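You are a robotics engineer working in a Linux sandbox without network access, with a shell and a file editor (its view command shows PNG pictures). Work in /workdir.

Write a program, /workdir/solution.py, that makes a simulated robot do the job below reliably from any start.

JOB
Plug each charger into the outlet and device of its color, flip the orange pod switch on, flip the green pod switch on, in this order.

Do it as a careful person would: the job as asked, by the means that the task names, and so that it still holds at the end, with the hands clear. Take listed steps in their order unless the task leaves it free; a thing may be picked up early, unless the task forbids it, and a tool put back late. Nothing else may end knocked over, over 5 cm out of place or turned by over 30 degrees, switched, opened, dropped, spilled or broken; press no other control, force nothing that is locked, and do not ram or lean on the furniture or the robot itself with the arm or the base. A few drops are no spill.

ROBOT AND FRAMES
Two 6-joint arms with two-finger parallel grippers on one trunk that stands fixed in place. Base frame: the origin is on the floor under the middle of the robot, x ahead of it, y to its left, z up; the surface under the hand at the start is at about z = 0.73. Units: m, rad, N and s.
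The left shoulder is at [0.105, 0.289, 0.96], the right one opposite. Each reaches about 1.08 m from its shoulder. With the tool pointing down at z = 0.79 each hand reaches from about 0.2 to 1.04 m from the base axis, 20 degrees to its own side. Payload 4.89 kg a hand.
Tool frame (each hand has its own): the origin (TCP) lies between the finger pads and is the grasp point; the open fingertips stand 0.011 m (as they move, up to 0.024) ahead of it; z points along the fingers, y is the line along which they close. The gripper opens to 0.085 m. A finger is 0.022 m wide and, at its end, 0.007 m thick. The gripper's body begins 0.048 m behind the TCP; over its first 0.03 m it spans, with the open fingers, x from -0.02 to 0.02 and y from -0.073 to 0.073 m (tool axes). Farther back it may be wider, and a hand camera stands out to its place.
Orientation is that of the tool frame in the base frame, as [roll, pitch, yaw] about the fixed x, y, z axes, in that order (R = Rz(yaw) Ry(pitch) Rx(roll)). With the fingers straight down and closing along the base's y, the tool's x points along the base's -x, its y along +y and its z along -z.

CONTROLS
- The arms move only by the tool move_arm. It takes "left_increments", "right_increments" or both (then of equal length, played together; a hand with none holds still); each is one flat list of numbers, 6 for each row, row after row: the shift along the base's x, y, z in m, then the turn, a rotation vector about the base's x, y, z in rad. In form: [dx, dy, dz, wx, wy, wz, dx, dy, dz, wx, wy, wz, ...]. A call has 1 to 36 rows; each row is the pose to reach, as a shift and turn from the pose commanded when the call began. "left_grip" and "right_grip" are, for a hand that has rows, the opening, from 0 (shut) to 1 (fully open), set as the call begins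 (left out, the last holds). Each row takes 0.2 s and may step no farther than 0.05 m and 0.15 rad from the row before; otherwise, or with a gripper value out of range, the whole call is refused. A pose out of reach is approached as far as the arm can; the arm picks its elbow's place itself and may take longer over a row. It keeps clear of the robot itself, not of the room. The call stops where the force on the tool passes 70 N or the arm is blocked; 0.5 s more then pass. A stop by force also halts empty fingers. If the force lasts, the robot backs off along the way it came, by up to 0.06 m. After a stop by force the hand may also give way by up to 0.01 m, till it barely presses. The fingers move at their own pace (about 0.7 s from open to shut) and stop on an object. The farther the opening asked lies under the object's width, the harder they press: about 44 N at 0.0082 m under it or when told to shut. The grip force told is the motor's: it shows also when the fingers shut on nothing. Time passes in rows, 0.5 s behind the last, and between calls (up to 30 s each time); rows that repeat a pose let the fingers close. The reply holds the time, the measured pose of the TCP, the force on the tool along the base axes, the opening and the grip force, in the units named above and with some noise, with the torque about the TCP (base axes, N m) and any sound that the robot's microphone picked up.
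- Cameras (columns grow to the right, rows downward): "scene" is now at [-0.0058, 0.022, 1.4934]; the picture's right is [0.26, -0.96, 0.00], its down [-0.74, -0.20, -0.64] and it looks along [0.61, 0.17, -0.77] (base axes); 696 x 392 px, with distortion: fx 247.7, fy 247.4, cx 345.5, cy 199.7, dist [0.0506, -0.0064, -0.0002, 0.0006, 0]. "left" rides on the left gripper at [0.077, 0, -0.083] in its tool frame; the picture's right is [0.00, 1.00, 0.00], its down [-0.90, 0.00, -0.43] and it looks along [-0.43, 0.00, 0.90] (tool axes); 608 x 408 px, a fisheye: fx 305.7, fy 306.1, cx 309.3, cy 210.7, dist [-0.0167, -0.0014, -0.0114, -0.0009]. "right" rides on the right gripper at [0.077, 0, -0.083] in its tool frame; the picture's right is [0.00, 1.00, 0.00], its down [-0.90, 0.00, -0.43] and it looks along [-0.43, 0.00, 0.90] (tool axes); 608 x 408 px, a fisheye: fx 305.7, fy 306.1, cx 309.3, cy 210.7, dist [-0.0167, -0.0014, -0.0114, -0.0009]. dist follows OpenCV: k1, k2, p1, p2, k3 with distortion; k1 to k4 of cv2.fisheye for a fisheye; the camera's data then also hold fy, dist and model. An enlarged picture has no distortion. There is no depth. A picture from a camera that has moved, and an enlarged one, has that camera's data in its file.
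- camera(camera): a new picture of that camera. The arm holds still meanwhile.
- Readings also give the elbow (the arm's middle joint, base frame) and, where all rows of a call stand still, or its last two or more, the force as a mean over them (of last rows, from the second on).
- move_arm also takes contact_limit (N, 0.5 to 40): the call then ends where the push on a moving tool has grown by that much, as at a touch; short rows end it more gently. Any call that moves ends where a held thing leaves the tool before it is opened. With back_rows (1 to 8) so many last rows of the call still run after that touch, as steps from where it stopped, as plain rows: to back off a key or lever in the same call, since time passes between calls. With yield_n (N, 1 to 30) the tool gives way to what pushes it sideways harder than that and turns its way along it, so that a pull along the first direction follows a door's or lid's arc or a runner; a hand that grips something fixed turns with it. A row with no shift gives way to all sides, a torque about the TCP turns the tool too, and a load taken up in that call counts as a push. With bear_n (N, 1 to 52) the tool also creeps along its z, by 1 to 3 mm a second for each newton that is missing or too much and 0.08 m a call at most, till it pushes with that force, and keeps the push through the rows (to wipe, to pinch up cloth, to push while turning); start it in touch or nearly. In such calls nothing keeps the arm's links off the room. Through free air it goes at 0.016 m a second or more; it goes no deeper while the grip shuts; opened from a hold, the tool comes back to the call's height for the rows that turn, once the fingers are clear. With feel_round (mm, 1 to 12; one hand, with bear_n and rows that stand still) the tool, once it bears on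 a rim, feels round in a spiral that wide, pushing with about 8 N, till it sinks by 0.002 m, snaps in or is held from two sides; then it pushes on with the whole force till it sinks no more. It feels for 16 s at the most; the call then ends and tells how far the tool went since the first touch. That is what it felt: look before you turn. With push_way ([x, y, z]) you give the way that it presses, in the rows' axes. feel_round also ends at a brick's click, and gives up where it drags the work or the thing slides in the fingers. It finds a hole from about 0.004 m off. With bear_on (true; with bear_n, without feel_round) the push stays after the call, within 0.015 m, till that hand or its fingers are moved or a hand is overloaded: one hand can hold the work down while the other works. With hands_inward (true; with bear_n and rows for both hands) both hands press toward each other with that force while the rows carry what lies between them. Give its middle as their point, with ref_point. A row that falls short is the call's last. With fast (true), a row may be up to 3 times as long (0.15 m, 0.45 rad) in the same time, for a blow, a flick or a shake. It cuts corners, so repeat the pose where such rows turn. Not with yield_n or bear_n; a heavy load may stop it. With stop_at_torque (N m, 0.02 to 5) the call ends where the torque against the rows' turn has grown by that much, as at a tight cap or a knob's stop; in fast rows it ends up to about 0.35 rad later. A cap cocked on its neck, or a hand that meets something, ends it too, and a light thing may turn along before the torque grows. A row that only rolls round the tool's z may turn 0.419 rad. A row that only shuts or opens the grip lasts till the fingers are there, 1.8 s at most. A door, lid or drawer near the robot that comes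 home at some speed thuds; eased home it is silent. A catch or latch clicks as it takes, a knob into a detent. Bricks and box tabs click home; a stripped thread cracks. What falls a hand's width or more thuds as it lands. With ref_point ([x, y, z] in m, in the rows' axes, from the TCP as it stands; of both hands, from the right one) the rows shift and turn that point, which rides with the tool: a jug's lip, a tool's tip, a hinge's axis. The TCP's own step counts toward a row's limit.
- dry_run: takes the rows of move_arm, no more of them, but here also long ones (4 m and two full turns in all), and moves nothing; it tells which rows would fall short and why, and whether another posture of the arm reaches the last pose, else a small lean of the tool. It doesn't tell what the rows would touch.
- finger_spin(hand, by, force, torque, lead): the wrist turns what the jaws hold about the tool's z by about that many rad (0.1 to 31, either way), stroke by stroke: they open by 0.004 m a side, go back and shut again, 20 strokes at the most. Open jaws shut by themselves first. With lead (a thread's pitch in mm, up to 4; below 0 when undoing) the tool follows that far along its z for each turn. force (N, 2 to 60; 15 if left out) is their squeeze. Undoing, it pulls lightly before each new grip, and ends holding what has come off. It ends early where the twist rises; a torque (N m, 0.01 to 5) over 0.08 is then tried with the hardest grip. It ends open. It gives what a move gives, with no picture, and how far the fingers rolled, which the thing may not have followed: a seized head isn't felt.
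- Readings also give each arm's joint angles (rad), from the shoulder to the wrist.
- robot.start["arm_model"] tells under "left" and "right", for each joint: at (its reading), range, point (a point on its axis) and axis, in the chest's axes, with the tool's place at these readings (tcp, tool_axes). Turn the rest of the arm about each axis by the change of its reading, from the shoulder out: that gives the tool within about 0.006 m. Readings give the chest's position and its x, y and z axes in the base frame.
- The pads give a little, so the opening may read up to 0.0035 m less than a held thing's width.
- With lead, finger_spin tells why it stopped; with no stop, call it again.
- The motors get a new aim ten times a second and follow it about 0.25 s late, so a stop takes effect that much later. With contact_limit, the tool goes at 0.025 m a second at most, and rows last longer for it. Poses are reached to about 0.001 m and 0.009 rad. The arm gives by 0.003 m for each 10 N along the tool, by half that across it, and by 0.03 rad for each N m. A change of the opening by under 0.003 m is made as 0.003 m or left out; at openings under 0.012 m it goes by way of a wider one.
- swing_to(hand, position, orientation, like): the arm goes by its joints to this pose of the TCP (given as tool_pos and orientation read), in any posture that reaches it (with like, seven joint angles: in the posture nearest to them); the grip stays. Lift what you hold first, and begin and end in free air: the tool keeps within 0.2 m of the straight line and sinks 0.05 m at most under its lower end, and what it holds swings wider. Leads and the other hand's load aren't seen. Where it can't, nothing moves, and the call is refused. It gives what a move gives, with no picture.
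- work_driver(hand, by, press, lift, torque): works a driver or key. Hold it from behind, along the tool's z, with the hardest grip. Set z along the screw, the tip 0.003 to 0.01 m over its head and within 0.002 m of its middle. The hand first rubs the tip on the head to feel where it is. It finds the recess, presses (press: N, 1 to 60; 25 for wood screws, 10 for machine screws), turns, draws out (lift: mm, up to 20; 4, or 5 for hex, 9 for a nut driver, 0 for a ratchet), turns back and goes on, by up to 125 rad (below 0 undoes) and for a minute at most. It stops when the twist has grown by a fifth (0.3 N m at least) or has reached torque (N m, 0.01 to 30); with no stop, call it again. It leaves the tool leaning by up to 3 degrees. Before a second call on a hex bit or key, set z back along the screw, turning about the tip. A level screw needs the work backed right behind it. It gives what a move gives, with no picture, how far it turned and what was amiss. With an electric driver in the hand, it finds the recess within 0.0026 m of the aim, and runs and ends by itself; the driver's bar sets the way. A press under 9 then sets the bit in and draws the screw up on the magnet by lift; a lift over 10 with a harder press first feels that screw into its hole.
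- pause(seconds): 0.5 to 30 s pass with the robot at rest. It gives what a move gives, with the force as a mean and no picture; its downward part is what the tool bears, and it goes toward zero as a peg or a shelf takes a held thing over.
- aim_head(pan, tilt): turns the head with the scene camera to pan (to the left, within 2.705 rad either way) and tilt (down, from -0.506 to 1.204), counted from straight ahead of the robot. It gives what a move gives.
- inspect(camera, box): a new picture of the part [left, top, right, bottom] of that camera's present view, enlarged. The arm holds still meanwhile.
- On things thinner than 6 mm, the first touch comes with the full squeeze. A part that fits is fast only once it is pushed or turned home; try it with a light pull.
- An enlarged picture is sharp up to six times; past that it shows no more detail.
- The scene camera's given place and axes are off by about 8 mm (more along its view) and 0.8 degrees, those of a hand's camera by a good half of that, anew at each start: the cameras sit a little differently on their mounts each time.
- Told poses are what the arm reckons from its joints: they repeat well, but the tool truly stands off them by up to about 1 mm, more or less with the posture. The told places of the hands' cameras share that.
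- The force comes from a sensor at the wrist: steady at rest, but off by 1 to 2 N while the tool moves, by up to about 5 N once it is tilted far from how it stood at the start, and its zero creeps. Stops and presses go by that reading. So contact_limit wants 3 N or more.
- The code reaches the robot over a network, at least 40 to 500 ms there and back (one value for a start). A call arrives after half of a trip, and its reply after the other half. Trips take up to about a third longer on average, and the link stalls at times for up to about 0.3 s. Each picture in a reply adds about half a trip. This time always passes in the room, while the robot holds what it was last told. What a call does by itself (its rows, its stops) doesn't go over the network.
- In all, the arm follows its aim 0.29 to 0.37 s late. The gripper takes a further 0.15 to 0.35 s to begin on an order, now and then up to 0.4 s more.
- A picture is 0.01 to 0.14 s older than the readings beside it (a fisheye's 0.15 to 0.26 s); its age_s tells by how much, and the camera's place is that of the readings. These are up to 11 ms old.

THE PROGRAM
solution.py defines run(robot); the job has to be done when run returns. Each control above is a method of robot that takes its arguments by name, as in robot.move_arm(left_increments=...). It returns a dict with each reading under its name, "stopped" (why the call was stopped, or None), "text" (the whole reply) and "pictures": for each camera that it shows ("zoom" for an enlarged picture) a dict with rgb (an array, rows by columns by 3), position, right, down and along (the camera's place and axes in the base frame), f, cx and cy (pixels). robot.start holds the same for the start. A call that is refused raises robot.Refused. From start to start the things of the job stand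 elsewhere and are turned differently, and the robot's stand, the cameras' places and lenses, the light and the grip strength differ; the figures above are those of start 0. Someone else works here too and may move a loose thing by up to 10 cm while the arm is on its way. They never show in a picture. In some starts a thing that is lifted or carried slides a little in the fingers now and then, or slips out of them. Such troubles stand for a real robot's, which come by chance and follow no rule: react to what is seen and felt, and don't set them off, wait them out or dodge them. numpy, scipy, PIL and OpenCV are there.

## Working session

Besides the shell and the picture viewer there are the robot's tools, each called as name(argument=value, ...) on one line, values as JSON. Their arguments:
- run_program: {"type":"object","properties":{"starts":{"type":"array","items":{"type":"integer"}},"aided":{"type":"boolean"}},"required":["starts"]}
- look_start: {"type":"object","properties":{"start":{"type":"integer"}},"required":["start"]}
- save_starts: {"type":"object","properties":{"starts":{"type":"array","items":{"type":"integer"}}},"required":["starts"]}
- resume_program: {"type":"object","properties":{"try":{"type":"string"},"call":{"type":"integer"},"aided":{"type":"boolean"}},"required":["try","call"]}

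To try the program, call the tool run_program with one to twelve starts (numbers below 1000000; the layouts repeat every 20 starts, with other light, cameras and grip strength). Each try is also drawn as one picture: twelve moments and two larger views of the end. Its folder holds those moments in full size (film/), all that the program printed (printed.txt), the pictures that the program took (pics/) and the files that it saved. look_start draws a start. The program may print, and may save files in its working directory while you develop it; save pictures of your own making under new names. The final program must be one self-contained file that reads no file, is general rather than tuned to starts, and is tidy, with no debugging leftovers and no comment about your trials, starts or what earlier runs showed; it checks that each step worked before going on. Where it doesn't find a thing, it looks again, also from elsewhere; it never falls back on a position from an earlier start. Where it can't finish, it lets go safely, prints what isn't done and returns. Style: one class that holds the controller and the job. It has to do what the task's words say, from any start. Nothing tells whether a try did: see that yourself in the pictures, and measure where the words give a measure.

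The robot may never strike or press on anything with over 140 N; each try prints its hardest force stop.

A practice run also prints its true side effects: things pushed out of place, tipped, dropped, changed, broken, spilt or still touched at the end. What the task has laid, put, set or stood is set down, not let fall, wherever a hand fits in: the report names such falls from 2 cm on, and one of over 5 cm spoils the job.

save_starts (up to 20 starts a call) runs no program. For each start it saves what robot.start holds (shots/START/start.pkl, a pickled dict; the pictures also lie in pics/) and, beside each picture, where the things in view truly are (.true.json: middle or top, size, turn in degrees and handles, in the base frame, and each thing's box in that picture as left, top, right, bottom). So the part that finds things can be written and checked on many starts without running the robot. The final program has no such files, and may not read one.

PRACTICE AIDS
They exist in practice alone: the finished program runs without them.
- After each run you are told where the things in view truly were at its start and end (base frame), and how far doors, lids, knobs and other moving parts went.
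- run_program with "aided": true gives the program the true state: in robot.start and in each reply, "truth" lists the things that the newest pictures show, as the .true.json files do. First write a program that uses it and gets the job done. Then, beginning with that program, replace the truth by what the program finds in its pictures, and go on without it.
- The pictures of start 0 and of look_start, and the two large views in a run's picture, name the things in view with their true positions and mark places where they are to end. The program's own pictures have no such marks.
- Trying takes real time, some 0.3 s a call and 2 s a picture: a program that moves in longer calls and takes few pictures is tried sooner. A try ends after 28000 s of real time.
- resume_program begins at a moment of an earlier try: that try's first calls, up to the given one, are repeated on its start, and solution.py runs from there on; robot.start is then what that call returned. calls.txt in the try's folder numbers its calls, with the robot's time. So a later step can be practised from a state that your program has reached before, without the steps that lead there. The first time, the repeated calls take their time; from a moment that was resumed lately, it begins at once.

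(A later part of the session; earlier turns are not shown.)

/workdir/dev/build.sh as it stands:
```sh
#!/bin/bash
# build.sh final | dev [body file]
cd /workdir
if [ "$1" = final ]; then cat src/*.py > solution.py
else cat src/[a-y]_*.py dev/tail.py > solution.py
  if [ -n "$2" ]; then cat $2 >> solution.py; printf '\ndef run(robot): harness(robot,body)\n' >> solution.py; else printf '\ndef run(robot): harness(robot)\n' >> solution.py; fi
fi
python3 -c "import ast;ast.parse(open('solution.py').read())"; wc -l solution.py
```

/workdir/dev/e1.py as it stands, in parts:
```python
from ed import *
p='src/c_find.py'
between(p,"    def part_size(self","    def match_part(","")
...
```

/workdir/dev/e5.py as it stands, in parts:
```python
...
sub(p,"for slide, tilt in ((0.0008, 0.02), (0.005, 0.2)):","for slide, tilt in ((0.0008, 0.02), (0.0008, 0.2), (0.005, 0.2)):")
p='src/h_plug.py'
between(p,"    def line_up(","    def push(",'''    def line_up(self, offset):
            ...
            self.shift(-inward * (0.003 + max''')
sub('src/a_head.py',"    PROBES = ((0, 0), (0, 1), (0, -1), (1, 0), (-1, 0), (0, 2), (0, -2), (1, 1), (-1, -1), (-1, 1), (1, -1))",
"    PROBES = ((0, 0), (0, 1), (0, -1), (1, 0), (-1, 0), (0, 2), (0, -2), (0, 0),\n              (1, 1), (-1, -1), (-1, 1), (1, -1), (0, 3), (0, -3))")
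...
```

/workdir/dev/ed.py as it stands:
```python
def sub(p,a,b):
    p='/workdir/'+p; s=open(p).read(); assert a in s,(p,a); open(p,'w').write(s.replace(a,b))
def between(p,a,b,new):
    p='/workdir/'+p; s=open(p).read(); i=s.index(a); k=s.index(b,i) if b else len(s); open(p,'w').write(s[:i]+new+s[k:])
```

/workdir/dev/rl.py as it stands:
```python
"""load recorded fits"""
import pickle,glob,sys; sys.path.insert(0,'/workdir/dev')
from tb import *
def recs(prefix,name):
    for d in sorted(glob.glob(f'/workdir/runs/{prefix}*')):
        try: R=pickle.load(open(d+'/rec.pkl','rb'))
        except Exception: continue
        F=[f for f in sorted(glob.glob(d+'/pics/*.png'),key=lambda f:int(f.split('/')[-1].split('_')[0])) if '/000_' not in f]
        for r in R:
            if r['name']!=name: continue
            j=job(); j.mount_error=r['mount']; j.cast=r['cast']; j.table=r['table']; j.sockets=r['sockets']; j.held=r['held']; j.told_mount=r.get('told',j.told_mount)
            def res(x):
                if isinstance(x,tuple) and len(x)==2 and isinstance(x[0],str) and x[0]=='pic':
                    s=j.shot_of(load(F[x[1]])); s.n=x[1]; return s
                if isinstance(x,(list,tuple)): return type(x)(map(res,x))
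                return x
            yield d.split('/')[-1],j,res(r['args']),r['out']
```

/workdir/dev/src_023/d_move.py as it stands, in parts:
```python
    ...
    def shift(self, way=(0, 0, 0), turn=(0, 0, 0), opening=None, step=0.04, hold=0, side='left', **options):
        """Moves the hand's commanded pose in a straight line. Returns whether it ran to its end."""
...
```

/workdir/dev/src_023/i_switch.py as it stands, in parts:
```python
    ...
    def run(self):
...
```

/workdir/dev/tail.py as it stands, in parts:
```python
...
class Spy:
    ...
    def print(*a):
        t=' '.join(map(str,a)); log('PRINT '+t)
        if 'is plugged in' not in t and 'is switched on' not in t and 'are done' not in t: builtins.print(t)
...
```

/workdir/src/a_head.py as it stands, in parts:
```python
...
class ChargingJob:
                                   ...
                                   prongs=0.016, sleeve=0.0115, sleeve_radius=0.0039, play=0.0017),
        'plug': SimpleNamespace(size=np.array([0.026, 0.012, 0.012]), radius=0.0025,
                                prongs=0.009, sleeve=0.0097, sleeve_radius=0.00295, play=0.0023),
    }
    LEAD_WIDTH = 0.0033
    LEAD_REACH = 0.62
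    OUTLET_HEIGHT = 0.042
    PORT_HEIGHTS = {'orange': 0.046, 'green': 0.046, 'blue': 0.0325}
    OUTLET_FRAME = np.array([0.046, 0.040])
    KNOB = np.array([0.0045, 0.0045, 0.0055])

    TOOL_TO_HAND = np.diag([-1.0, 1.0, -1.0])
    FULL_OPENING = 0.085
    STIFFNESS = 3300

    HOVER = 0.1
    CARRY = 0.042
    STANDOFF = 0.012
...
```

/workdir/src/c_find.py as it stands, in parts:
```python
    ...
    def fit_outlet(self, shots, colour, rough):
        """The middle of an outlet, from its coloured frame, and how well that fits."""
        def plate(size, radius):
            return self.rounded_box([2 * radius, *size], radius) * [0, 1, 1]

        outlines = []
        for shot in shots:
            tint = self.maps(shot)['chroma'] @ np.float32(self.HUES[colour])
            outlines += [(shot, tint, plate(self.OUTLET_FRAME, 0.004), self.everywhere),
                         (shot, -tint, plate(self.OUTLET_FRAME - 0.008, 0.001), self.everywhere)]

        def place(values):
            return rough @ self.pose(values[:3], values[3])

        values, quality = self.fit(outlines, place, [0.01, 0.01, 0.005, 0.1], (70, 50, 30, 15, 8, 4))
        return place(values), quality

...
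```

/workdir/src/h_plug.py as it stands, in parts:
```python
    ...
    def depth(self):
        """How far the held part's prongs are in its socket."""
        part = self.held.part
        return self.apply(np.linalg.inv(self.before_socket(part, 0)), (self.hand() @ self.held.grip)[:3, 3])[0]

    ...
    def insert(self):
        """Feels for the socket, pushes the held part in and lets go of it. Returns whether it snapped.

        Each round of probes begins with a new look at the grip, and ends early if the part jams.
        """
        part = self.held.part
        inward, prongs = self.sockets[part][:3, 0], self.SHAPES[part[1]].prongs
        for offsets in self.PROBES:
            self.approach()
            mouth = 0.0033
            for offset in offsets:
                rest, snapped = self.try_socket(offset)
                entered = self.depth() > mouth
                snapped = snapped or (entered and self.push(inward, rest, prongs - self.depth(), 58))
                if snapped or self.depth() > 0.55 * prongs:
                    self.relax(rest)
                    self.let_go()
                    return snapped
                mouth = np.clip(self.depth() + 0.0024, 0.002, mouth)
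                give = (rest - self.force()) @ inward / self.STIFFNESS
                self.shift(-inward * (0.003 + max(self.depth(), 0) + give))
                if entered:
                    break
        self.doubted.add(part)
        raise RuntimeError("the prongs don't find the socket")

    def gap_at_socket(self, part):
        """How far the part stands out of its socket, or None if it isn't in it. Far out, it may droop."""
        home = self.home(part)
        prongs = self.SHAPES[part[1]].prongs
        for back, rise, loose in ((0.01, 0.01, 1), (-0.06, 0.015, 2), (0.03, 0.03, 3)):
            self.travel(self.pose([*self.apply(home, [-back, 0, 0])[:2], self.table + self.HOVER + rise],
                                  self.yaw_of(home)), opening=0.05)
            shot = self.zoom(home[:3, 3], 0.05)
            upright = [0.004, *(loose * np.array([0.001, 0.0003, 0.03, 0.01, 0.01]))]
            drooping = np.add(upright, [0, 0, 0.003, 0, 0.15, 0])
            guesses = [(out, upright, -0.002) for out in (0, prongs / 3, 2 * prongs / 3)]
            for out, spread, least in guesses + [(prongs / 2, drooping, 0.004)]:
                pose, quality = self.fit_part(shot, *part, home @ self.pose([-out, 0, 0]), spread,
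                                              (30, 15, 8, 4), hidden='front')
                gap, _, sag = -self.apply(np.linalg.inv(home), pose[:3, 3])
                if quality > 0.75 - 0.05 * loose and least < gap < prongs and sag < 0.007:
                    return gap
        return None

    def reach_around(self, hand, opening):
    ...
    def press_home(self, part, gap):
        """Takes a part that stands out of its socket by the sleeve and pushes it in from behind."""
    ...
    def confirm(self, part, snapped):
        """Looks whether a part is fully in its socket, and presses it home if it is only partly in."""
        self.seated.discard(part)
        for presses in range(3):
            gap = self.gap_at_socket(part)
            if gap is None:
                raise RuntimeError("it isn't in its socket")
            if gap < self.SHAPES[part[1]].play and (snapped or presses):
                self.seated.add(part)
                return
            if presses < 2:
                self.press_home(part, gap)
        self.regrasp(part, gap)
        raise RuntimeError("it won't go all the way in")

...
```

View /workdir/v/a.png

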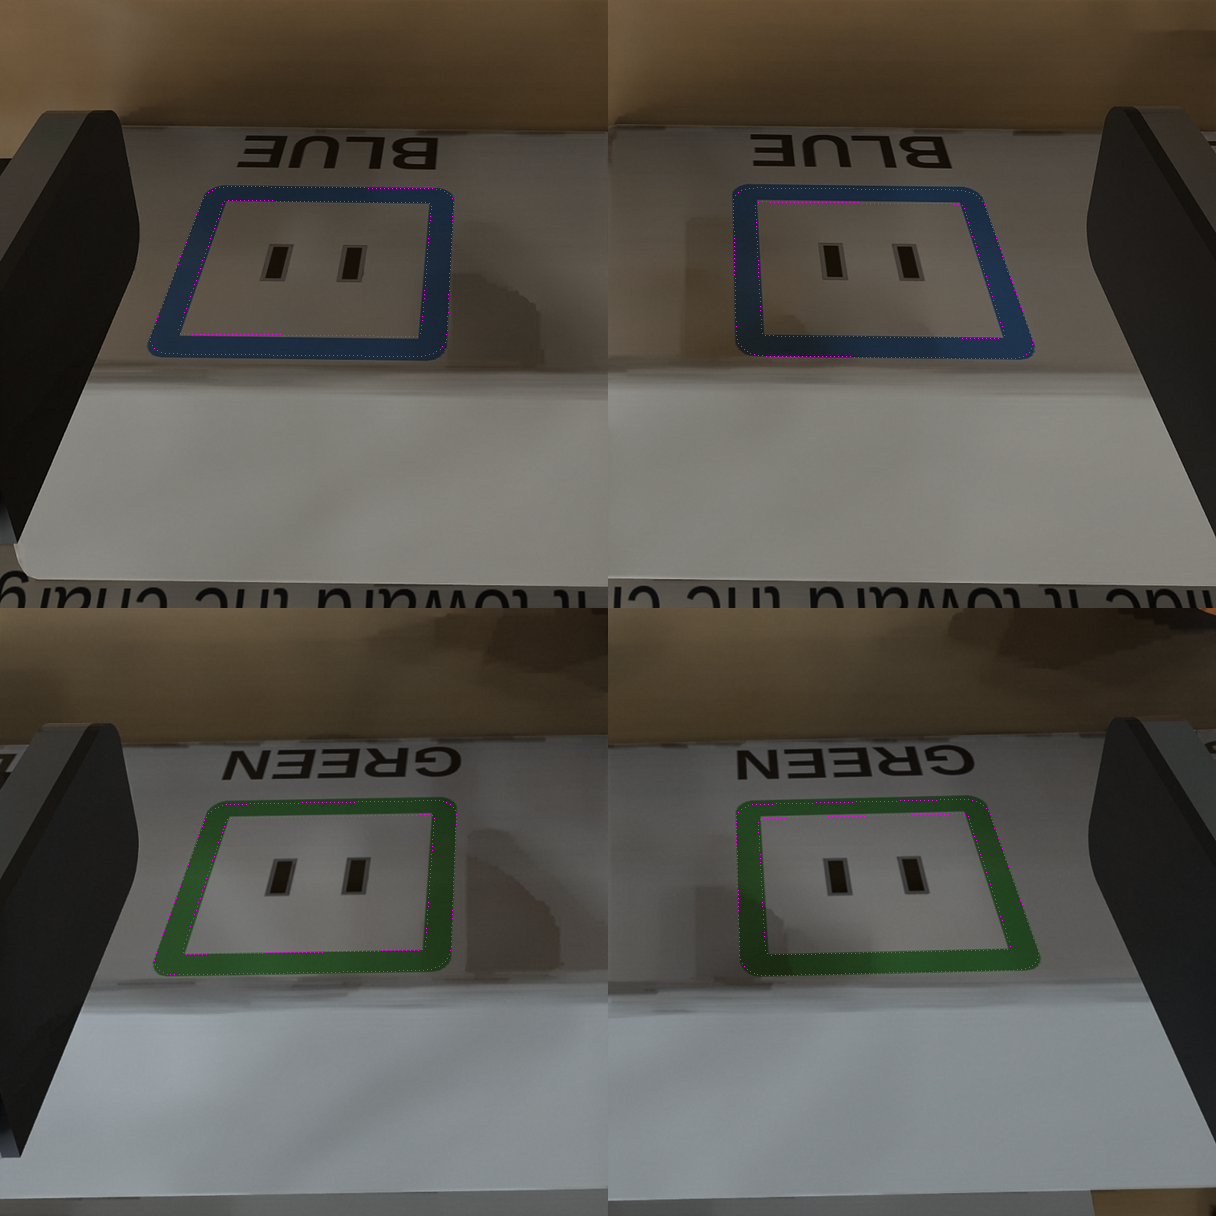

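```bash
cd /workdir/dev; grep -n OUTLET_FRAME ../src/*.py; python3 - <<'E'
from ed import sub
sub('src/a_head.py',"    OUTLET_FRAME = np.array([0.046, 0.040])\n","    OUTLET_FRAME = (0.046, 0.0405)\n    OUTLET_INSIDE = (0.0375, 0.0324)\n")
sub('src/c_find.py',"plate(self.OUTLET_FRAME, 0.004)","plate(self.OUTLET_FRAME, 0.0034)")
sub('src/c_find.py',"plate(self.OUTLET_FRAME - 0.008, 0.001)","plate(self.OUTLET_INSIDE, 0.0005)")
E
cat > /tmp/q9.py <<'E'
import sys; sys.path.insert(0,'/workdir/dev')
from rl import *
Q=[];D=[];O=[];N=[]
for p in ('015','016','018','019','020','021'):
  for d,j,a,o in recs(p,'fit_outlet'):
    pose,q=j.fit_outlet(*a); Q.append(q); f=lambda P:[(P[0,3]*1e3+5)%50-25,P[2,3]*1e3-772]; O.append(f(o[0])); N.append(f(pose))
print(np.percentile(Q,[0,5,50])); print('old',np.mean(O,0),np.std(O,0),'new',np.mean(N,0),np.std(N,0))
E
python3 /tmp/q9.py
```

```text
../src/a_head.py:34:    OUTLET_FRAME = np.array([0.046, 0.040])
../src/c_find.py:168:            outlines += [(shot, tint, plate(self.OUTLET_FRAME, 0.004), self.everywhere),
../src/c_find.py:169:                         (shot, -tint, plate(self.OUTLET_FRAME - 0.008, 0.001), self.everywhere)]
[0.6870229  0.86924528 0.9981203 ]
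old [0.28865556 0.31914399] [0.55355763 0.7122694 ] new [0.37934016 0.07333592] [0.51532911 0.68462566]
```

```bash
cd /workdir; cat dev/b_weak.py; cat > dev/b_wrong.py <<'E'
def body(job):
    prepare=job.prepare
    def wrong():
        prepare()
        job.sockets['blue','plug'][1,3]+=0.024
        job.sockets['green','charger'][1,3]+=0.006
    job.prepare=wrong
    measure=job.measure_grip; n={}
    def off():
        measure(); part=job.held.part; n[part]=n.get(part,0)+1
        if n[part]==2 and part==('orange','charger'): job.held.grip=job.held.grip@job.pose([0,0,-0.004],pitch=-0.13)
        if n[part]==2 and part==('blue','charger'): job.held.grip=job.held.grip@job.pose([0,0,0.004],pitch=0.13)
        if n[part]==2 and part==('orange','plug'): job.held.grip=job.held.grip@job.pose([0,0,0.004])
    job.measure_grip=off
    ChargingJob.run(job)
E
dev/build.sh dev dev/b_wrong.py
```

```text
def body(job):
    push,press=job.push,job.press_home; done=set()
    def weak(way,rest,travel,limit):
        if job.held and job.held.part not in done: limit=min(limit,12 if job.held.part[1]=='charger' else 5)
        return push(way,rest,travel,limit)
    def noop(part,gap):
        done.add(part)
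        if part[0]!='green' or job.tries[part]>state.setdefault(part,job.tries[part]): press(part,gap)
    state={}
    job.push,job.press_home=weak,noop
    job.run()
1543 solution.py
```

run_program(starts=[190,193,188])

```text
start 190: the program ran to its end; ended at 883 s after 632 calls; force stops 0; side effects: none; picture: runs/026_start190/film.png
truly, at the start (base frame, m): orange charger lead middle [0.672, 0.245, 0.743]; orange charger middle [0.67, 0.493, 0.747], turned -17.0 degrees; orange charger plug middle [0.685, -0.013, 0.736], turned -161.0 degrees; green charger lead middle [0.614, 0.149, 0.733]; green charger middle [0.647, 0.395, 0.747], turned -20.0 degrees; green charger plug middle [0.63, -0.087, 0.736], turned -164.0 degrees; blue charger lead middle [0.414, 0.172, 0.733]; blue charger middle [0.462, 0.403, 0.747], turned -24.0 degrees; blue charger plug middle [0.418, -0.053, 0.736], turned -168.0 degrees; yellow gear middle [0.624, -0.242, 0.752], turned -90.0 degrees; receiver module middle [0.678, -0.25, 0.755], turned -90.0 degrees; white gear middle [0.624, -0.31, 0.752], turned -90.0 degrees; drive housing middle [0.525, -0.32, 0.751], turned -90.0 degrees; battery pack middle [0.678, -0.31, 0.756], turned -90.0 degrees; red shaft gear middle [0.624, -0.378, 0.77], turned -90.0 degrees; drive motor middle [0.678, -0.37, 0.755], turned -90.0 degrees
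truly, at the end (base frame, m): orange charger lead middle [0.603, 0.351, 0.753]; orange charger middle [0.698, 0.535, 0.771], turned -90.0 degrees; orange charger plug middle [0.706, 0.186, 0.776], turned -90.0 degrees; green charger lead middle [0.609, 0.278, 0.745]; green charger middle [0.698, 0.45, 0.772], turned -90.0 degrees; green charger plug middle [0.706, 0.106, 0.776], turned -91.0 degrees; blue charger lead middle [0.619, 0.179, 0.752]; blue charger middle [0.698, 0.365, 0.771], turned -90.0 degrees; blue charger plug middle [0.706, -0.01, 0.763], turned -90.0 degrees; green pod switch middle [0.748, 0.102, 0.789], slid to 0.006 (shut 0.0, open 0.006); charging chart middle [0.897, 0.244, 0.863], turned -87.0 degrees; red shaft gear middle [0.624, -0.378, 0.77], turned -90.0 degrees; receiver module middle [0.678, -0.25, 0.755], turned -90.0 degrees; drive housing middle [0.525, -0.32, 0.751], turned -90.0 degrees; yellow gear middle [0.624, -0.242, 0.752], turned -90.0 degrees
truly, parts that move: red mailer right inner wall turns from 90 (shut) to 0 (open) degrees: 0 at the start, 0 to 0 on the way, 0 at the end; orange pod switch slides from 0 (shut) to 6 (open) mm: -0 at the start, -0 to 6 on the way, 6 at the end; green pod switch slides from 0 (shut) to 6 (open) mm: -0 at the start, -0 to 6 on the way, 6 at the end
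green charger: the prongs don't find the socket; trying again
blue charger: it was held back on the way; trying again
blue plug: the prongs don't find the socket; trying again
seated 6 switched ['orange', 'green']

start 193: the program ran to its end; ended at 835 s after 562 calls; force stops 0; side effects: none; picture: runs/026_start193/film.png
truly, at the start (base frame, m): orange charger lead middle [0.664, 0.14, 0.735]; orange charger middle [0.676, 0.4, 0.747], turned -18.0 degrees; orange charger plug middle [0.68, -0.106, 0.736], turned -162.0 degrees; green charger lead middle [0.595, 0.327, 0.733]; green charger middle [0.568, 0.574, 0.747], turned -6.0 degrees; green charger plug middle [0.669, 0.103, 0.736], turned -150.0 degrees; blue charger lead middle [0.463, 0.271, 0.733]; blue charger middle [0.477, 0.507, 0.747], turned -16.0 degrees; blue charger plug middle [0.498, 0.049, 0.736], turned -160.0 degrees; charging chart middle [0.891, 0.255, 0.863], turned -89.0 degrees
truly, at the end (base frame, m): orange charger lead middle [0.604, 0.343, 0.745]; orange charger middle [0.698, 0.535, 0.772], turned -90.0 degrees; orange charger plug middle [0.705, 0.186, 0.776], turned -90.0 degrees; green charger lead middle [0.607, 0.28, 0.746]; green charger middle [0.698, 0.45, 0.772], turned -90.0 degrees; green charger plug middle [0.706, 0.106, 0.776], turned -90.0 degrees; blue charger lead middle [0.62, 0.179, 0.752]; blue charger middle [0.698, 0.365, 0.772], turned -90.0 degrees; blue charger plug middle [0.706, -0.01, 0.763], turned -90.0 degrees; green pod switch middle [0.748, 0.102, 0.789], slid to 0.006 (shut 0.0, open 0.006); charging chart middle [0.891, 0.255, 0.863], turned -89.0 degrees; red shaft gear middle [0.624, -0.378, 0.77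], turned -90.0 degrees; receiver module middle [0.678, -0.25, 0.755], turned -90.0 degrees; drive housing middle [0.525, -0.32, 0.751], turned -90.0 degrees; yellow gear middle [0.624, -0.242, 0.752], turned -90.0 degrees
truly, parts that move: red mailer right inner wall turns from 90 (shut) to 0 (open) degrees: 0 at the start, 0 to 0 on the way, 0 at the end; orange pod switch slides from 0 (shut) to 6 (open) mm: -0 at the start, -0 to 6 on the way, 6 at the end; green pod switch slides from 0 (shut) to 6 (open) mm: -0 at the start, -0 to 6 on the way, 6 at the end
green charger: the prongs don't find the socket; trying again
blue charger: it was held back on the way; trying again
blue plug: the prongs don't find the socket; trying again
seated 6 switched ['orange', 'green']

start 188: the program ran to its end; ended at 828 s after 622 calls; force stops 0; side effects: none; picture: runs/026_start188/film.png
truly, at the start (base frame, m): orange charger lead middle [0.734, 0.32, 0.733]; orange charger middle [0.77, 0.578, 0.747], turned -21.0 degrees; orange charger plug middle [0.748, 0.072, 0.736], turned -165.0 degrees; green charger lead middle [0.668, 0.335, 0.733]; green charger middle [0.694, 0.581, 0.747], turned -19.0 degrees; green charger plug middle [0.692, 0.099, 0.736], turned -163.0 degrees; blue charger lead middle [0.586, 0.174, 0.733]; blue charger middle [0.54, 0.406, 0.747], turned -1.0 degrees; blue charger plug middle [0.676, -0.032, 0.736], turned -145.0 degrees; yellow gear middle [0.724, -0.192, 0.752], turned -90.0 degrees; drive housing middle [0.625, -0.27, 0.751], turned -90.0 degrees
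truly, at the end (base frame, m): orange charger lead middle [0.703, 0.413, 0.744]; orange charger middle [0.798, 0.585, 0.772], turned -90.0 degrees; orange charger plug middle [0.805, 0.237, 0.776], turned -90.0 degrees; green charger lead middle [0.704, 0.329, 0.745]; green charger middle [0.798, 0.5, 0.772], turned -90.0 degrees; green charger plug middle [0.805, 0.157, 0.776], turned -91.0 degrees; blue charger lead middle [0.72, 0.229, 0.751]; blue charger middle [0.798, 0.415, 0.772], turned -90.0 degrees; blue charger plug middle [0.805, 0.04, 0.763], turned -90.0 degrees; green pod switch middle [0.848, 0.153, 0.789], slid to 0.006 (shut 0.0, open 0.006); charging chart middle [1.008, 0.344, 0.863], turned -90.0 degrees; receiver module middle [0.778, -0.2, 0.755], turned -90.0 degrees; yellow gear middle [0.724, -0.192, 0.752], turned -90.0 degrees
truly, parts that move: red mailer right inner wall turns from 90 (shut) to 0 (open) degrees: 0 at the start, 0 to 0 on the way, 0 at the end; red mailer right front ear turns from 90 (shut) to 0 (open) degrees: -0 at the start, -0 to -0 on the way, -0 at the end; red mailer right wall top turns from 90 (shut) to 0 (open) degrees: 0 at the start, 0 to 0 on the way, 0 at the end; red mailer right outer wall turns from 90 (shut) to 0 (open) degrees: -0 at the start, -0 to -0 on the way, -0 at the end; orange pod switch slides from 0 (shut) to 6 (open) mm: -0 at the start, -0 to 6 on the way, 6 at the end; green pod switch slides from 0 (shut) to 6 (open) mm: -0 at the start, -0 to 6 on the way, 6 at the end
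green charger: the prongs don't find the socket; trying again
blue charger: the fingers met something on their way down; trying again
blue plug: the prongs don't find the socket; trying again
seated 6 switched ['orange', 'green']
```

```bash
cd /workdir; python3 dev/ev.py 026; python3 dev/lg.py 026_start193 0 100000 m | grep -n "blue charger: it was held" | head -1; python3 dev/lg.py 026_start193 0 100000 m | grep -B34 -A14 "blue charger: it was held" | cut -c1-190
```

```text
start188 F54 gaps -0.1..9.8 tow:gc tow:oc Oc [green charger: the prongs don't find the socket; trying again] set_down: Gc(17) press_home:bc [blue charger: the fingers met something on their way down; trying again] tow:bc Bc(2) Op(3) Gp [blue plug: the prongs don't find the socket; trying again] set_down: Bp(17)
start190 F63 gaps -0.4..0.6 tow:gc tow:oc Oc [green charger: the prongs don't find the socket; trying again] set_down: Gc(17) [blue charger: it was held back on the way; trying again] tow:bc Bc(3) Op(4) Gp [blue plug: the prongs don't find the socket; trying again] set_down: Bp(17)
start193 F58 gaps -0.2..1.4 tow:gc tow:oc Oc [green charger: the prongs don't find the socket; trying again] set_down: Gc(17) [blue charger: it was held back on the way; trying again] tow:bc Bc(3) Gp Op(3) [blue plug: the prongs don't find the socket; trying again] set_down: Bp(17)
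329:452 PRINT blue charger: it was held back on the way; trying again
401 < insert True 
402 > confirm ((green charger) True)
404   #258 t370 d[0.0 0.0 47.8 0.0 0.0 0.0]  p[0.6931 0.4496 0.8297] o[3.135 0.004 3.141] F[0.4 0.2 -0.5] w0.0396  
405   #259 t371 d[-7.0 -0.4 10.4 -6.6 4.0 -0.8] {grip: 0.588} p[0.6864 0.4494 0.84] o[-3.136 -0.002 -3.141] F[0.9 0.1 -0.3] w0.0504  
407 fit_part pic39 green charger (<[696.3 449.6 772.0] ypr[-0.1 -0.1 0.1]> 0.8953) 
408 < gap_at_socket -0.0001238 
409 PRINT green charger is plugged in
411   #261 t375 d[-209.8 54.0 -9.9 6.1 2.0 1308.4] {grip: 0.588} p[0.4767 0.5031 0.8307] o[3.137 0.004 -1.832] F[0.5 -0.2 -0.2] w0.0504  
413 fit_lying pic40 blue charger {pose=<[476.1 505.8 747.1] ypr[74.3 0.0 0.0]> quality=0.9291 on_side=False} 
416 < plan_grasp {hand=<[475.3 502.9 757.9] ypr[74.3 0.0 0.0]> opening=0.041 width=0.03 along=-0.003 firm=True cost=0.5 met=0 leads=()} 
418   #263 t377 d[-1.4 -0.2 -8.6 -5.1 -3.4 -13.1] {grip: 0.482} p[0.4753 0.503 0.8216] o[3.14 -0.002 -1.848] F[0.3 0.2 0.1] w0.0415  
419   #264 t380 d[0.0 -0.1 -63.7 1.5 -2.1 2.9] {contact_limit: 6} p[0.4749 0.5027 0.758] o[3.14 -0.002 -1.848] F[0.8 0.3 0.2] w0.0415  
420   #265 t382 d[0.0 0.0 0.0 0.0 0.0 0.0] {grip: 0.0} p[0.4749 0.5027 0.7581] o[3.14 -0.002 -1.848] F[0.5 0.4 0.3] w0.03  
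421   #266 t384 d[0.0 0.0 2.0 0.0 0.0 0.0]  p[0.4748 0.5026 0.7601] o[3.14 -0.002 -1.848] F[0.5 0.2 -0.1] w0.03  
422 < take None grip=<[3.3 -0.4 -11.0] ypr[0.2 -0.1 -0.1]>}
425 fit_part pic41 blue charger (<[476.0 506.0 749.3] ypr[74.1 0.1 -0.0]> 1) 
428   #268 t386 d[0.0 0.0 40.4 -0.0 0.0 -0.0] {contact_limit: 5} p[0.4753 0.5029 0.8003] o[3.14 -0.003 -1.848] F[0.5 0.0 -0.6] w0.03  
429   #269 t394 d[114.4 -137.9 -0.0 2.4 -2.7 -1296.9] {contact_limit: 5} p[0.5898 0.365 0.8007] o[-3.14 -0.002 -3.136] F[0.5 0.2 -0.4] w0.03  
431 > insert ()
432   #270 t398 d[57.4 -0.1 -0.2 3.4 -2.3 -8.9] {contact_limit: 5} p[0.6468 0.3651 0.7998] o[3.14 0.005 3.138] F[0.1 0.1 -0.5] w0.03  
435 fit_part pic42 blue charger (<[650.1 365.0 788.6] ypr[0.1 -0.4 -0.1]> 0.9492) 
437   #272 t400 d[17.5 -0.4 -4.0 2.7 -124.3 -3.6] {contact_limit: 5} p[0.6645 0.3644 0.7965] o[3.136 0.129 3.129] F[0.3 0.0 -0.3] w0.03  
438   #273 t402 d[8.8 0.3 -17.7 -0.6 -0.3 5.1] {contact_limit: 5} p[0.6733 0.3646 0.7786] o[3.136 0.131 3.129] F[0.1 0.0 -0.1] w0.03  
439   #274 t404 d[10.0 -0.0 -0.0 0.0 0.0 0.0] {contact_limit: 8} p[0.6811 0.3647 0.7781] o[3.136 0.125 3.129] F[-7.1 0.3 -0.9] w0.03  
441   #275 t404 d[3.0 -0.0 -0.0 0.0 0.0 0.0]  p[0.6819 0.3646 0.7784] o[3.136 0.122 3.131] F[-14.6 0.9 1.2] w0.03  
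442   #276 t406 d[2.2 -0.0 -0.0 0.0 0.0 0.0]  p[0.6819 0.3646 0.7784] o[3.136 0.122 3.131] F[-21.0 0.4 4.3] w0.03  
443 < push False
445   #277 t407 d[3.0 -0.0 -0.0 0.0 0.0 0.0]  p[0.6822 0.3646 0.7785] o[3.138 0.113 3.135] F[-30.1 1.9 7.1] w0.03  
446   #278 t408 d[3.0 -0.0 -0.0 0.0 0.0 0.0]  p[0.6824 0.3646 0.7785] o[3.138 0.106 3.135] F[-36.3 0.3 5.8] w0.03  
447   #279 t409 d[3.0 -0.0 -0.0 0.0 0.0 0.0]  p[0.6826 0.3647 0.7784] o[3.138 0.098 3.136] F[-47.5 4.2 10.1] w0.03  
448   #280 t410 d[3.0 -0.0 -0.0 0.0 0.0 0.0]  p[0.6829 0.3646 0.7784] o[3.138 0.091 3.138] F[-56.9 4.0 12.4] w0.03  
449 < push False
450   #281 t411 d[-26.6 0.0 0.0 0.0 0.0 0.0]  p[0.6821 0.3647 0.7784] o[3.14 0.125 3.138] F[25.7 -0.9 -4.7] w0.03  
451   #282 t412 d[-35.8 0.0 17.4 3.4 -4.3 -3.4] {contact_limit: 5} p[0.6804 0.3648 0.7784] o[3.14 0.125 3.138] F[-5.2 0.8 -0.4] w0.03 stopped in row 1 (left hand): the force on the tool chan
452 PRINT blue charger: it was held back on the way; trying again
453 > recover ()
455   #283 t414 d[-33.6 0.3 21.4 0.4 120.0 -0.0] {contact_limit: 10} p[0.6481 0.3653 0.8001] o[3.14 0.012 3.138] F[0.9 -0.2 -0.5] w0.03  
456   #284 t417 d[-58.3 -0.3 0.6 -3.2 14.0 9.2] {contact_limit: 10} p[0.5895 0.3645 0.8009] o[-3.136 -0.002 -3.136] F[0.7 0.0 -0.5] w0.03  
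457   #285 t425 d[-114.2 138.4 -0.6 5.5 5.5 1288.0] {contact_limit: 10} p[0.4757 0.503 0.8001] o[3.138 -0.007 -1.848] F[0.6 -0.1 -0.8] w0.03  
458   #286 t428 d[0.0 0.0 -46.7 0.0 0.0 0.0] {contact_limit: 4} p[0.4754 0.5026 0.7623] o[3.138 -0.007 -1.848] F[0.8 0.2 -0.2] w0.03 stopped in row 10 (left hand): the force on the tool chan
461   #287 t430 d[0.0 0.0 0.0 0.0 0.0 0.0] {grip: 0.458} p[0.4754 0.5025 0.7623] o[3.138 -0.007 -1.848] F[0.9 0.1 -0.2] w0.0396  
463   #288 t432 d[0.0 0.0 67.8 0.0 0.0 0.0]  p[0.4757 0.5028 0.8301] o[3.14 -0.007 -1.848] F[0.3 0.1 -0.4] w0.0396  
464   #289 t434 d[0.5 2.7 0.0 6.3 -3.4 6.1] {grip: 0.588} p[0.4757 0.506 0.8299] o[3.133 0.0 -1.839] F[0.7 0.0 0.2] w0.0504  
466 fit_lying pic43 blue charger {pose=<[475.9 505.7 747.1] ypr[73.9 0.0 0.0]> quality=0.935 on_side=False} 
469 < plan_grasp {hand=<[475.0 502.8 757.9] ypr[73.9 0.0 0.0]> opening=0.041 width=0.03 along=-0.003 firm=False cost=0.5 met=0 leads=[]} 
470 > tow ((blue charger) {pose=<[475.9, 505
471   #291 t436 d[-0.7 -3.2 -7.8 -2.3 -8.3 -12.2] {grip: 0.482} p[0.4748 0.5022 0.8226] o[-3.133 0.002 -1.85] F[0.5 0.5 0.1] w0.0415  
472   #292 t440 d[0.2 0.6 -64.7 0.5 8.8 -1.2] {contact_limit: 6} p[0.4753 0.5029 0.7576] o[3.136 0.002 -1.859] F[0.8 -0.2 -0.4] w0.0415  
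473   #293 t442 d[0.0 0.0 0.0 0.0 0.0 0.0] {grip: 0.0} p[0.4752 0.5029 0.7577] o[3.138 0.002 -1.859] F[0.6 0.1 -0.2] w0.03  
```

```bash
cd /workdir; python3 dev/lg.py 026_start188 0 100000 m | grep -B30 -A34 "blue charger: the fingers met" | cut -c1-180
```

```text
435   #267 t370 d[3.0 -0.0 -0.0 0.0 0.0 0.0]  p[0.7834 0.4148 0.7762] o[3.14 0.096 -3.142] F[-38.9 -0.4 7.6] w0.03  
436   #268 t371 d[3.0 -0.0 -0.0 0.0 0.0 0.0]  p[0.7838 0.4149 0.7762] o[3.14 0.082 3.142] F[-48.1 1.2 9.5] w0.03  
437   #269 t372 d[2.9 -0.0 -0.0 0.0 0.0 0.0]  p[0.7849 0.4151 0.776] o[3.14 0.071 -3.141] F[-51.5 0.4 10.7] w0.03  
438   #270 t373 d[1.9 -0.0 -0.0 0.0 0.0 0.0]  p[0.7866 0.415 0.7755] o[-3.142 0.071 -3.141] F[-51.8 -0.4 10.0] w0.03  
439   #271 t374 d[1.8 -0.0 -0.0 0.0 0.0 0.0]  p[0.7885 0.415 0.7755] o[-3.142 0.071 -3.141] F[-52.3 0.0 8.6] w0.03  
440   #272 t375 d[1.6 -0.0 -0.0 0.0 0.0 0.0]  p[0.7901 0.4149 0.7751] o[-3.142 0.07 -3.141] F[-52.1 -0.1 8.7] w0.03  
441   #273 t376 d[1.5 -0.0 -0.0 0.0 0.0 0.0]  p[0.7917 0.4151 0.7747] o[-3.142 0.07 -3.141] F[-51.7 -0.2 9.0] w0.03  
442   #274 t377 d[1.5 -0.0 -0.0 0.0 0.0 0.0]  p[0.7927 0.4152 0.7747] o[-3.142 0.07 -3.141] F[-51.8 -0.2 8.9] w0.03  
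443   #275 t378 d[1.5 -0.0 -0.0 0.0 0.0 0.0]  p[0.7937 0.4149 0.7745] o[3.142 0.068 -3.142] F[-52.4 -0.6 7.2] w0.03  
444   #276 t379 d[1.5 -0.0 -0.0 0.0 0.0 0.0]  p[0.7953 0.4151 0.7743] o[3.142 0.068 -3.142] F[-53.1 -0.7 6.4] w0.03  
445   #277 t380 d[1.5 -0.0 -0.0 0.0 0.0 0.0]  p[0.797 0.415 0.7742] o[3.142 0.068 -3.142] F[-53.4 -0.6 6.5] w0.03  
446 < push False
448   #278 t381 d[-12.2 -0.2 1.5 0.0 0.0 0.0]  p[0.7969 0.415 0.7742] o[3.14 0.084 3.142] F[-11.8 1.1 -1.5] w0.03  
449   #279 t382 d[-2.8 0.2 -0.3 0.0 0.0 0.0]  p[0.7967 0.415 0.7742] o[-3.141 0.093 -3.142] F[-3.0 -0.8 -3.6] w0.03  
450   #280 t383 d[-0.7 -0.2 -0.8 0.0 0.0 0.0]  p[0.7966 0.415 0.7742] o[3.14 0.098 -3.141] F[-2.5 -0.7 -4.6] w0.03  
451   #281 t384 d[-0.6 -0.2 -1.0 0.0 0.0 0.0]  p[0.7966 0.415 0.7742] o[3.14 0.098 -3.141] F[-3.2 -0.8 -2.7] w0.03  
452   #282 t386 d[-0.8 -0.2 -0.6 0.0 0.0 0.0]  p[0.7965 0.415 0.7742] o[3.14 0.101 -3.142] F[1.0 -0.3 -2.5] w0.03  
454   #283 t388 d[0.0 0.0 0.0 0.0 0.0 0.0] {grip: 0.458} p[0.7967 0.4151 0.7747] o[3.136 0.119 3.14] F[0.8 0.3 0.3] w0.0388  
455 < insert False 
456 > confirm ((blue charger) False)
458   #284 t389 d[0.0 0.0 54.3 0.0 0.0 0.0]  p[0.7965 0.4151 0.829] o[3.136 0.119 3.14] F[-0.3 0.4 0.2] w0.0388  
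459   #285 t390 d[-10.0 0.4 10.0 -5.5 119.0 0.7] {grip: 0.588} p[0.7863 0.415 0.8386] o[-3.136 0.0 3.142] F[-0.1 0.6 0.1] w0.0507  
461 fit_part pic43 blue charger (<[792.7 415.4 770.9] ypr[0.0 -0.1 -0.0]> 0.4138) 
462 fit_part pic43 blue charger (<[788.3 415.8 770.9] ypr[0.3 -0.1 0.0]> 0.4432) 
463 fit_part pic43 blue charger (<[786.9 415.8 770.9] ypr[0.5 -0.1 -0.1]> 0.4545) 
464 fit_part pic43 blue charger (<[786.7 415.6 767.8] ypr[0.0 -7.3 0.1]> 0.7805) 
465 < gap_at_socket 0.009825 
466 > press_home ((blue charger) 0.009825)
467   #287 t392 d[-37.1 0.5 -9.6 5.6 -0.0 -1.0] {grip: 0.197} p[0.7493 0.4164 0.8295] o[3.138 -0.002 -3.141] F[0.1 -0.4 0.3] w0.0167  
468   #288 t394 d[-0.1 -0.9 -39.6 -3.6 -2.0 -1.2] {contact_limit: 5} p[0.7495 0.4153 0.806] o[3.138 -0.002 -3.141] F[0.2 -0.1 1.5] w0.0167 stopped in row 5 (left hand): the force o
469 PRINT blue charger: the fingers met something on their way down; trying again
470 > recover ()
471 > search (((blue charger)) [0.7205, 0.36
472   #289 t395 d[0.0 0.0 23.0 0.0 0.0 0.0]  p[0.7493 0.4152 0.8286] o[3.141 0.002 3.141] F[0.0 -0.5 0.3] w0.0167  
473   #290 t397 d[-91.0 -49.6 164.1 -0.7 -298.0 0.5] {grip: 1.0} p[0.6584 0.3655 0.9926] o[3.136 0.302 3.141] F[0.7 0.5 0.1] w0.0851  
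476   #292 t400 d[141.1 53.3 -163.6 -25.2 301.2 129.6] {grip: 0.588} p[0.7988 0.4186 0.8287] o[-3.134 -0.002 -3.014] F[-0.4 0.9 -0.1] w0.05  
478 fit_lying pic45 blue charger {pose=<[795.9 414.0 746.0] ypr[179.1 0.0 0.0]> quality=0.4524 on_side=False} 
481 < plan_grasp {hand=<[790.9 414.0 756.7] ypr[-0.9 0.0 0.0]> opening=0.041 width=0.03 along=0.005 firm=False cost=1.3 met=0 leads=()} 
482 > tow ((blue charger) {pose=<[795.9, 414
483   #294 t402 d[-7.9 -4.6 -7.7 7.7 -1.6 -144.0] {grip: 0.482} p[0.7912 0.4147 0.8216] o[-3.141 0.0 3.126] F[-0.2 0.3 0.2] w0.0412  
484   #295 t405 d[-0.3 -0.7 -64.9 0.6 -0.0 -0.8] {contact_limit: 6} p[0.7915 0.4141 0.757] o[-3.141 0.0 3.126] F[-0.9 -0.2 0.4] w0.0412  
485   #296 t408 d[0.0 0.0 0.0 0.0 0.0 0.0] {grip: 0.0} p[0.7914 0.4148 0.7571] o[-3.142 -0.004 3.131] F[-0.8 7.9 2.5] w0.0304  
486   #297 t409 d[0.0 0.0 2.0 0.0 0.0 0.0]  p[0.7913 0.4149 0.7573] o[3.14 -0.002 3.131] F[-0.4 3.9 -2.0] w0.0304  
487   #298 t410 d[-60.0 -0.0 0.0 0.0 0.0 0.0] {contact_limit: 8} p[0.7855 0.4135 0.7575] o[3.138 0.0 3.126] F[-14.9 -0.5 1.8] w0.0304 stopped in row 3 (left hand): the force on the
488   #299 t411 d[0.0 0.0 -2.0 0.0 0.0 0.0]  p[0.7856 0.4135 0.7573] o[3.136 0.007 3.128] F[-19.0 1.0 5.4] w0.0304  
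489   #300 t413 d[0.0 0.0 0.0 0.0 0.0 0.0] {grip: 0.463} p[0.7864 0.4136 0.757] o[3.134 0.007 3.126] F[-0.2 0.3 0.1] w0.0401  
491   #301 t415 d[0.0 0.0 72.0 0.0 0.0 0.0]  p[0.7903 0.4136 0.8288] o[3.137 0.0 3.126] F[-0.2 0.0 0.1] w0.0401  
492   #302 t416 d[-3.9 0.0 0.2 2.9 -7.0 0.0]  p[0.786 0.4137 0.8286] o[3.135 0.007 3.128] F[0.2 0.2 -0.1] w0.0401  
493   #303 t417 d[5.5 -0.1 0.4 -6.5 7.1 -2.0] {grip: 0.588} p[0.7918 0.4141 0.8292] o[-3.138 0.002 3.127] F[0.0 0.6 0.5] w0.05  
495 fit_lying pic46 blue charger {pose=<[774.5 415.5 746.0] ypr[8.2 0.0 0.0]> quality=0.9242 on_side=False} 
496   #305 t419 d[-17.3 1.4 -0.2 3.5 2.2 157.0] {grip: 0.588} p[0.7751 0.415 0.8289] o[3.14 0.0 -3.0] F[0.0 0.0 0.4] w0.05  
498 fit_lying pic47 blue charger {pose=<[774.4 415.7 746.0] ypr[8.2 0.0 0.0]> quality=0.9688 on_side=False} 
501 < plan_grasp {hand=<[771.4 415.3 756.7] ypr[8.2 0.0 0.0]> opening=0.041 width=0.03 along=-0.003 firm=True cost=0.5 met=0 leads=()} 
503   #307 t421 d[-3.7 0.3 -7.9 -1.6 -0.2 0.7] {grip: 0.482} p[0.7709 0.4151 0.8217] o[3.14 0.0 -3.0] F[-0.2 -0.3 0.1] w0.0412  
504   #308 t424 d[0.5 0.2 -65.0 -1.6 -0.2 0.7] {contact_limit: 6} p[0.7714 0.4149 0.756] o[3.14 0.0 -3.0] F[-0.3 -0.2 0.5] w0.0412  
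505   #309 t426 d[0.0 0.0 0.0 0.0 0.0 0.0] {grip: 0.0} p[0.7709 0.4161 0.756] o[3.14 0.0 -3.0] F[-0.4 0.1 0.6] w0.03  
506   #310 t427 d[0.0 0.0 2.0 0.0 0.0 0.0]  p[0.7711 0.4161 0.7579] o[3.14 0.0 -3.0] F[-0.2 0.1 0.2] w0.03  
507 < take None grip=<[3.4 -0.9 -10.0] ypr[0.0 0.0 -0.1]>}
510 fit_part pic48 blue charger (<[773.9 416.8 748.3] ypr[8.2 -0.3 -0.1]> 1) 
513   #312 t430 d[0.0 0.0 39.5 -0.0 -0.0 0.0] {contact_limit: 5} p[0.7715 0.4159 0.7976] o[3.14 0.0 -3.0] F[0.1 0.3 -0.2] w0.03  
514   #313 t432 d[-24.1 0.0 0.0 -0.0 -0.0 0.0] {contact_limit: 5} p[0.7472 0.416 0.7973] o[3.14 0.0 -3.0] F[0.3 -0.1 -0.2] w0.03  
516 > insert ()
517   #314 t433 d[0.2 -0.6 0.1 1.6 4.4 -144.9] {contact_limit: 5} p[0.7474 0.4153 0.7979] o[-3.142 -0.009 3.137] F[-0.2 0.2 0.2] w0.03  
520 fit_part pic49 blue charger (<[750.2 415.8 788.3] ypr[-0.0 0.2 -0.2]> 1) 
522   #316 t435 d[18.1 0.0 -0.5 4.0 -4.4 -1.2] {contact_limit: 5} p[0.7653 0.4149 0.7971] o[3.14 0.0 3.136] F[-0.1 0.1 -0.5] w0.03  
```

```bash
cd /workdir/dev; python3 - <<'E'
from ed import sub,between
sub('src/h_plug.py','''                self.shift(-inward * (0.003 + max(self.depth(), 0) + give))
''','''                self.shift(-inward * ((0.03 if entered else 0.003) + max(self.depth(), 0) + give), step=0.008)
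''')
sub('src/h_plug.py','''        """How far the part stands out of its socket, or None if it isn't in it. Far out, it may droop."""''','''        """How far a part stands out of its socket, and whether it is stuck askew there."""''')
sub('src/h_plug.py','''            drooping = np.add(upright, [0, 0, 0.003, 0, 0.15, 0])''','''            tilted = np.add(upright, [0, 0, 0.003, 0, 0.15, 0])''')
sub('src/h_plug.py','''guesses + [(prongs / 2, drooping, 0.004)]''','''guesses + [(prongs / 2, tilted, 0.004)]''')
sub('src/h_plug.py','''least < gap < prongs and sag < 0.007:
                    return gap
        return None
''','''least < gap < prongs and sag < 0.007:
                    return gap, spread is tilted and abs(sag) > 0.002
        raise RuntimeError("it isn't in its socket")
''')
sub('src/h_plug.py','''            gap = self.gap_at_socket(part)
            if gap is None:
                raise RuntimeError("it isn't in its socket")
''','''            gap, askew = self.gap_at_socket(part)
''')
sub('src/h_plug.py','''            if presses < 2:
                self.press_home(part, gap)
''','''            if askew or presses == 2:
                break
            self.press_home(part, gap)
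''')
sub('dev/ev.py',"< gap_at_socket ([-\\d.e]+)","< gap_at_socket \\(?([-\\d.e]+)")
E
cat > b_wrong.py <<'E'
def body(job):
    measure=job.measure_grip; n={}
    def off():
        measure(); part=job.held.part; n[part]=n.get(part,0)+1
        if n[part]==2 and part[1]=='charger': job.held.grip=job.held.grip@job.pose([0,0,0.004],pitch=0.13)
        if n[part]==2 and part==('orange','plug'): job.held.grip=job.held.grip@job.pose([0,0,0.003],pitch=0.15)
        if n[part]==2 and part==('green','plug'): job.held.grip=job.held.grip@job.pose([0,0,-0.003],pitch=-0.15)
        if n[part]==2 and part==('blue','plug'): job.held.grip=job.held.grip@job.pose([0.004,0,0.003])
    job.measure_grip=off
    ChargingJob.run(job)
E
cd ..; dev/build.sh dev dev/b_wrong.py
```

```text
1537 solution.py
```

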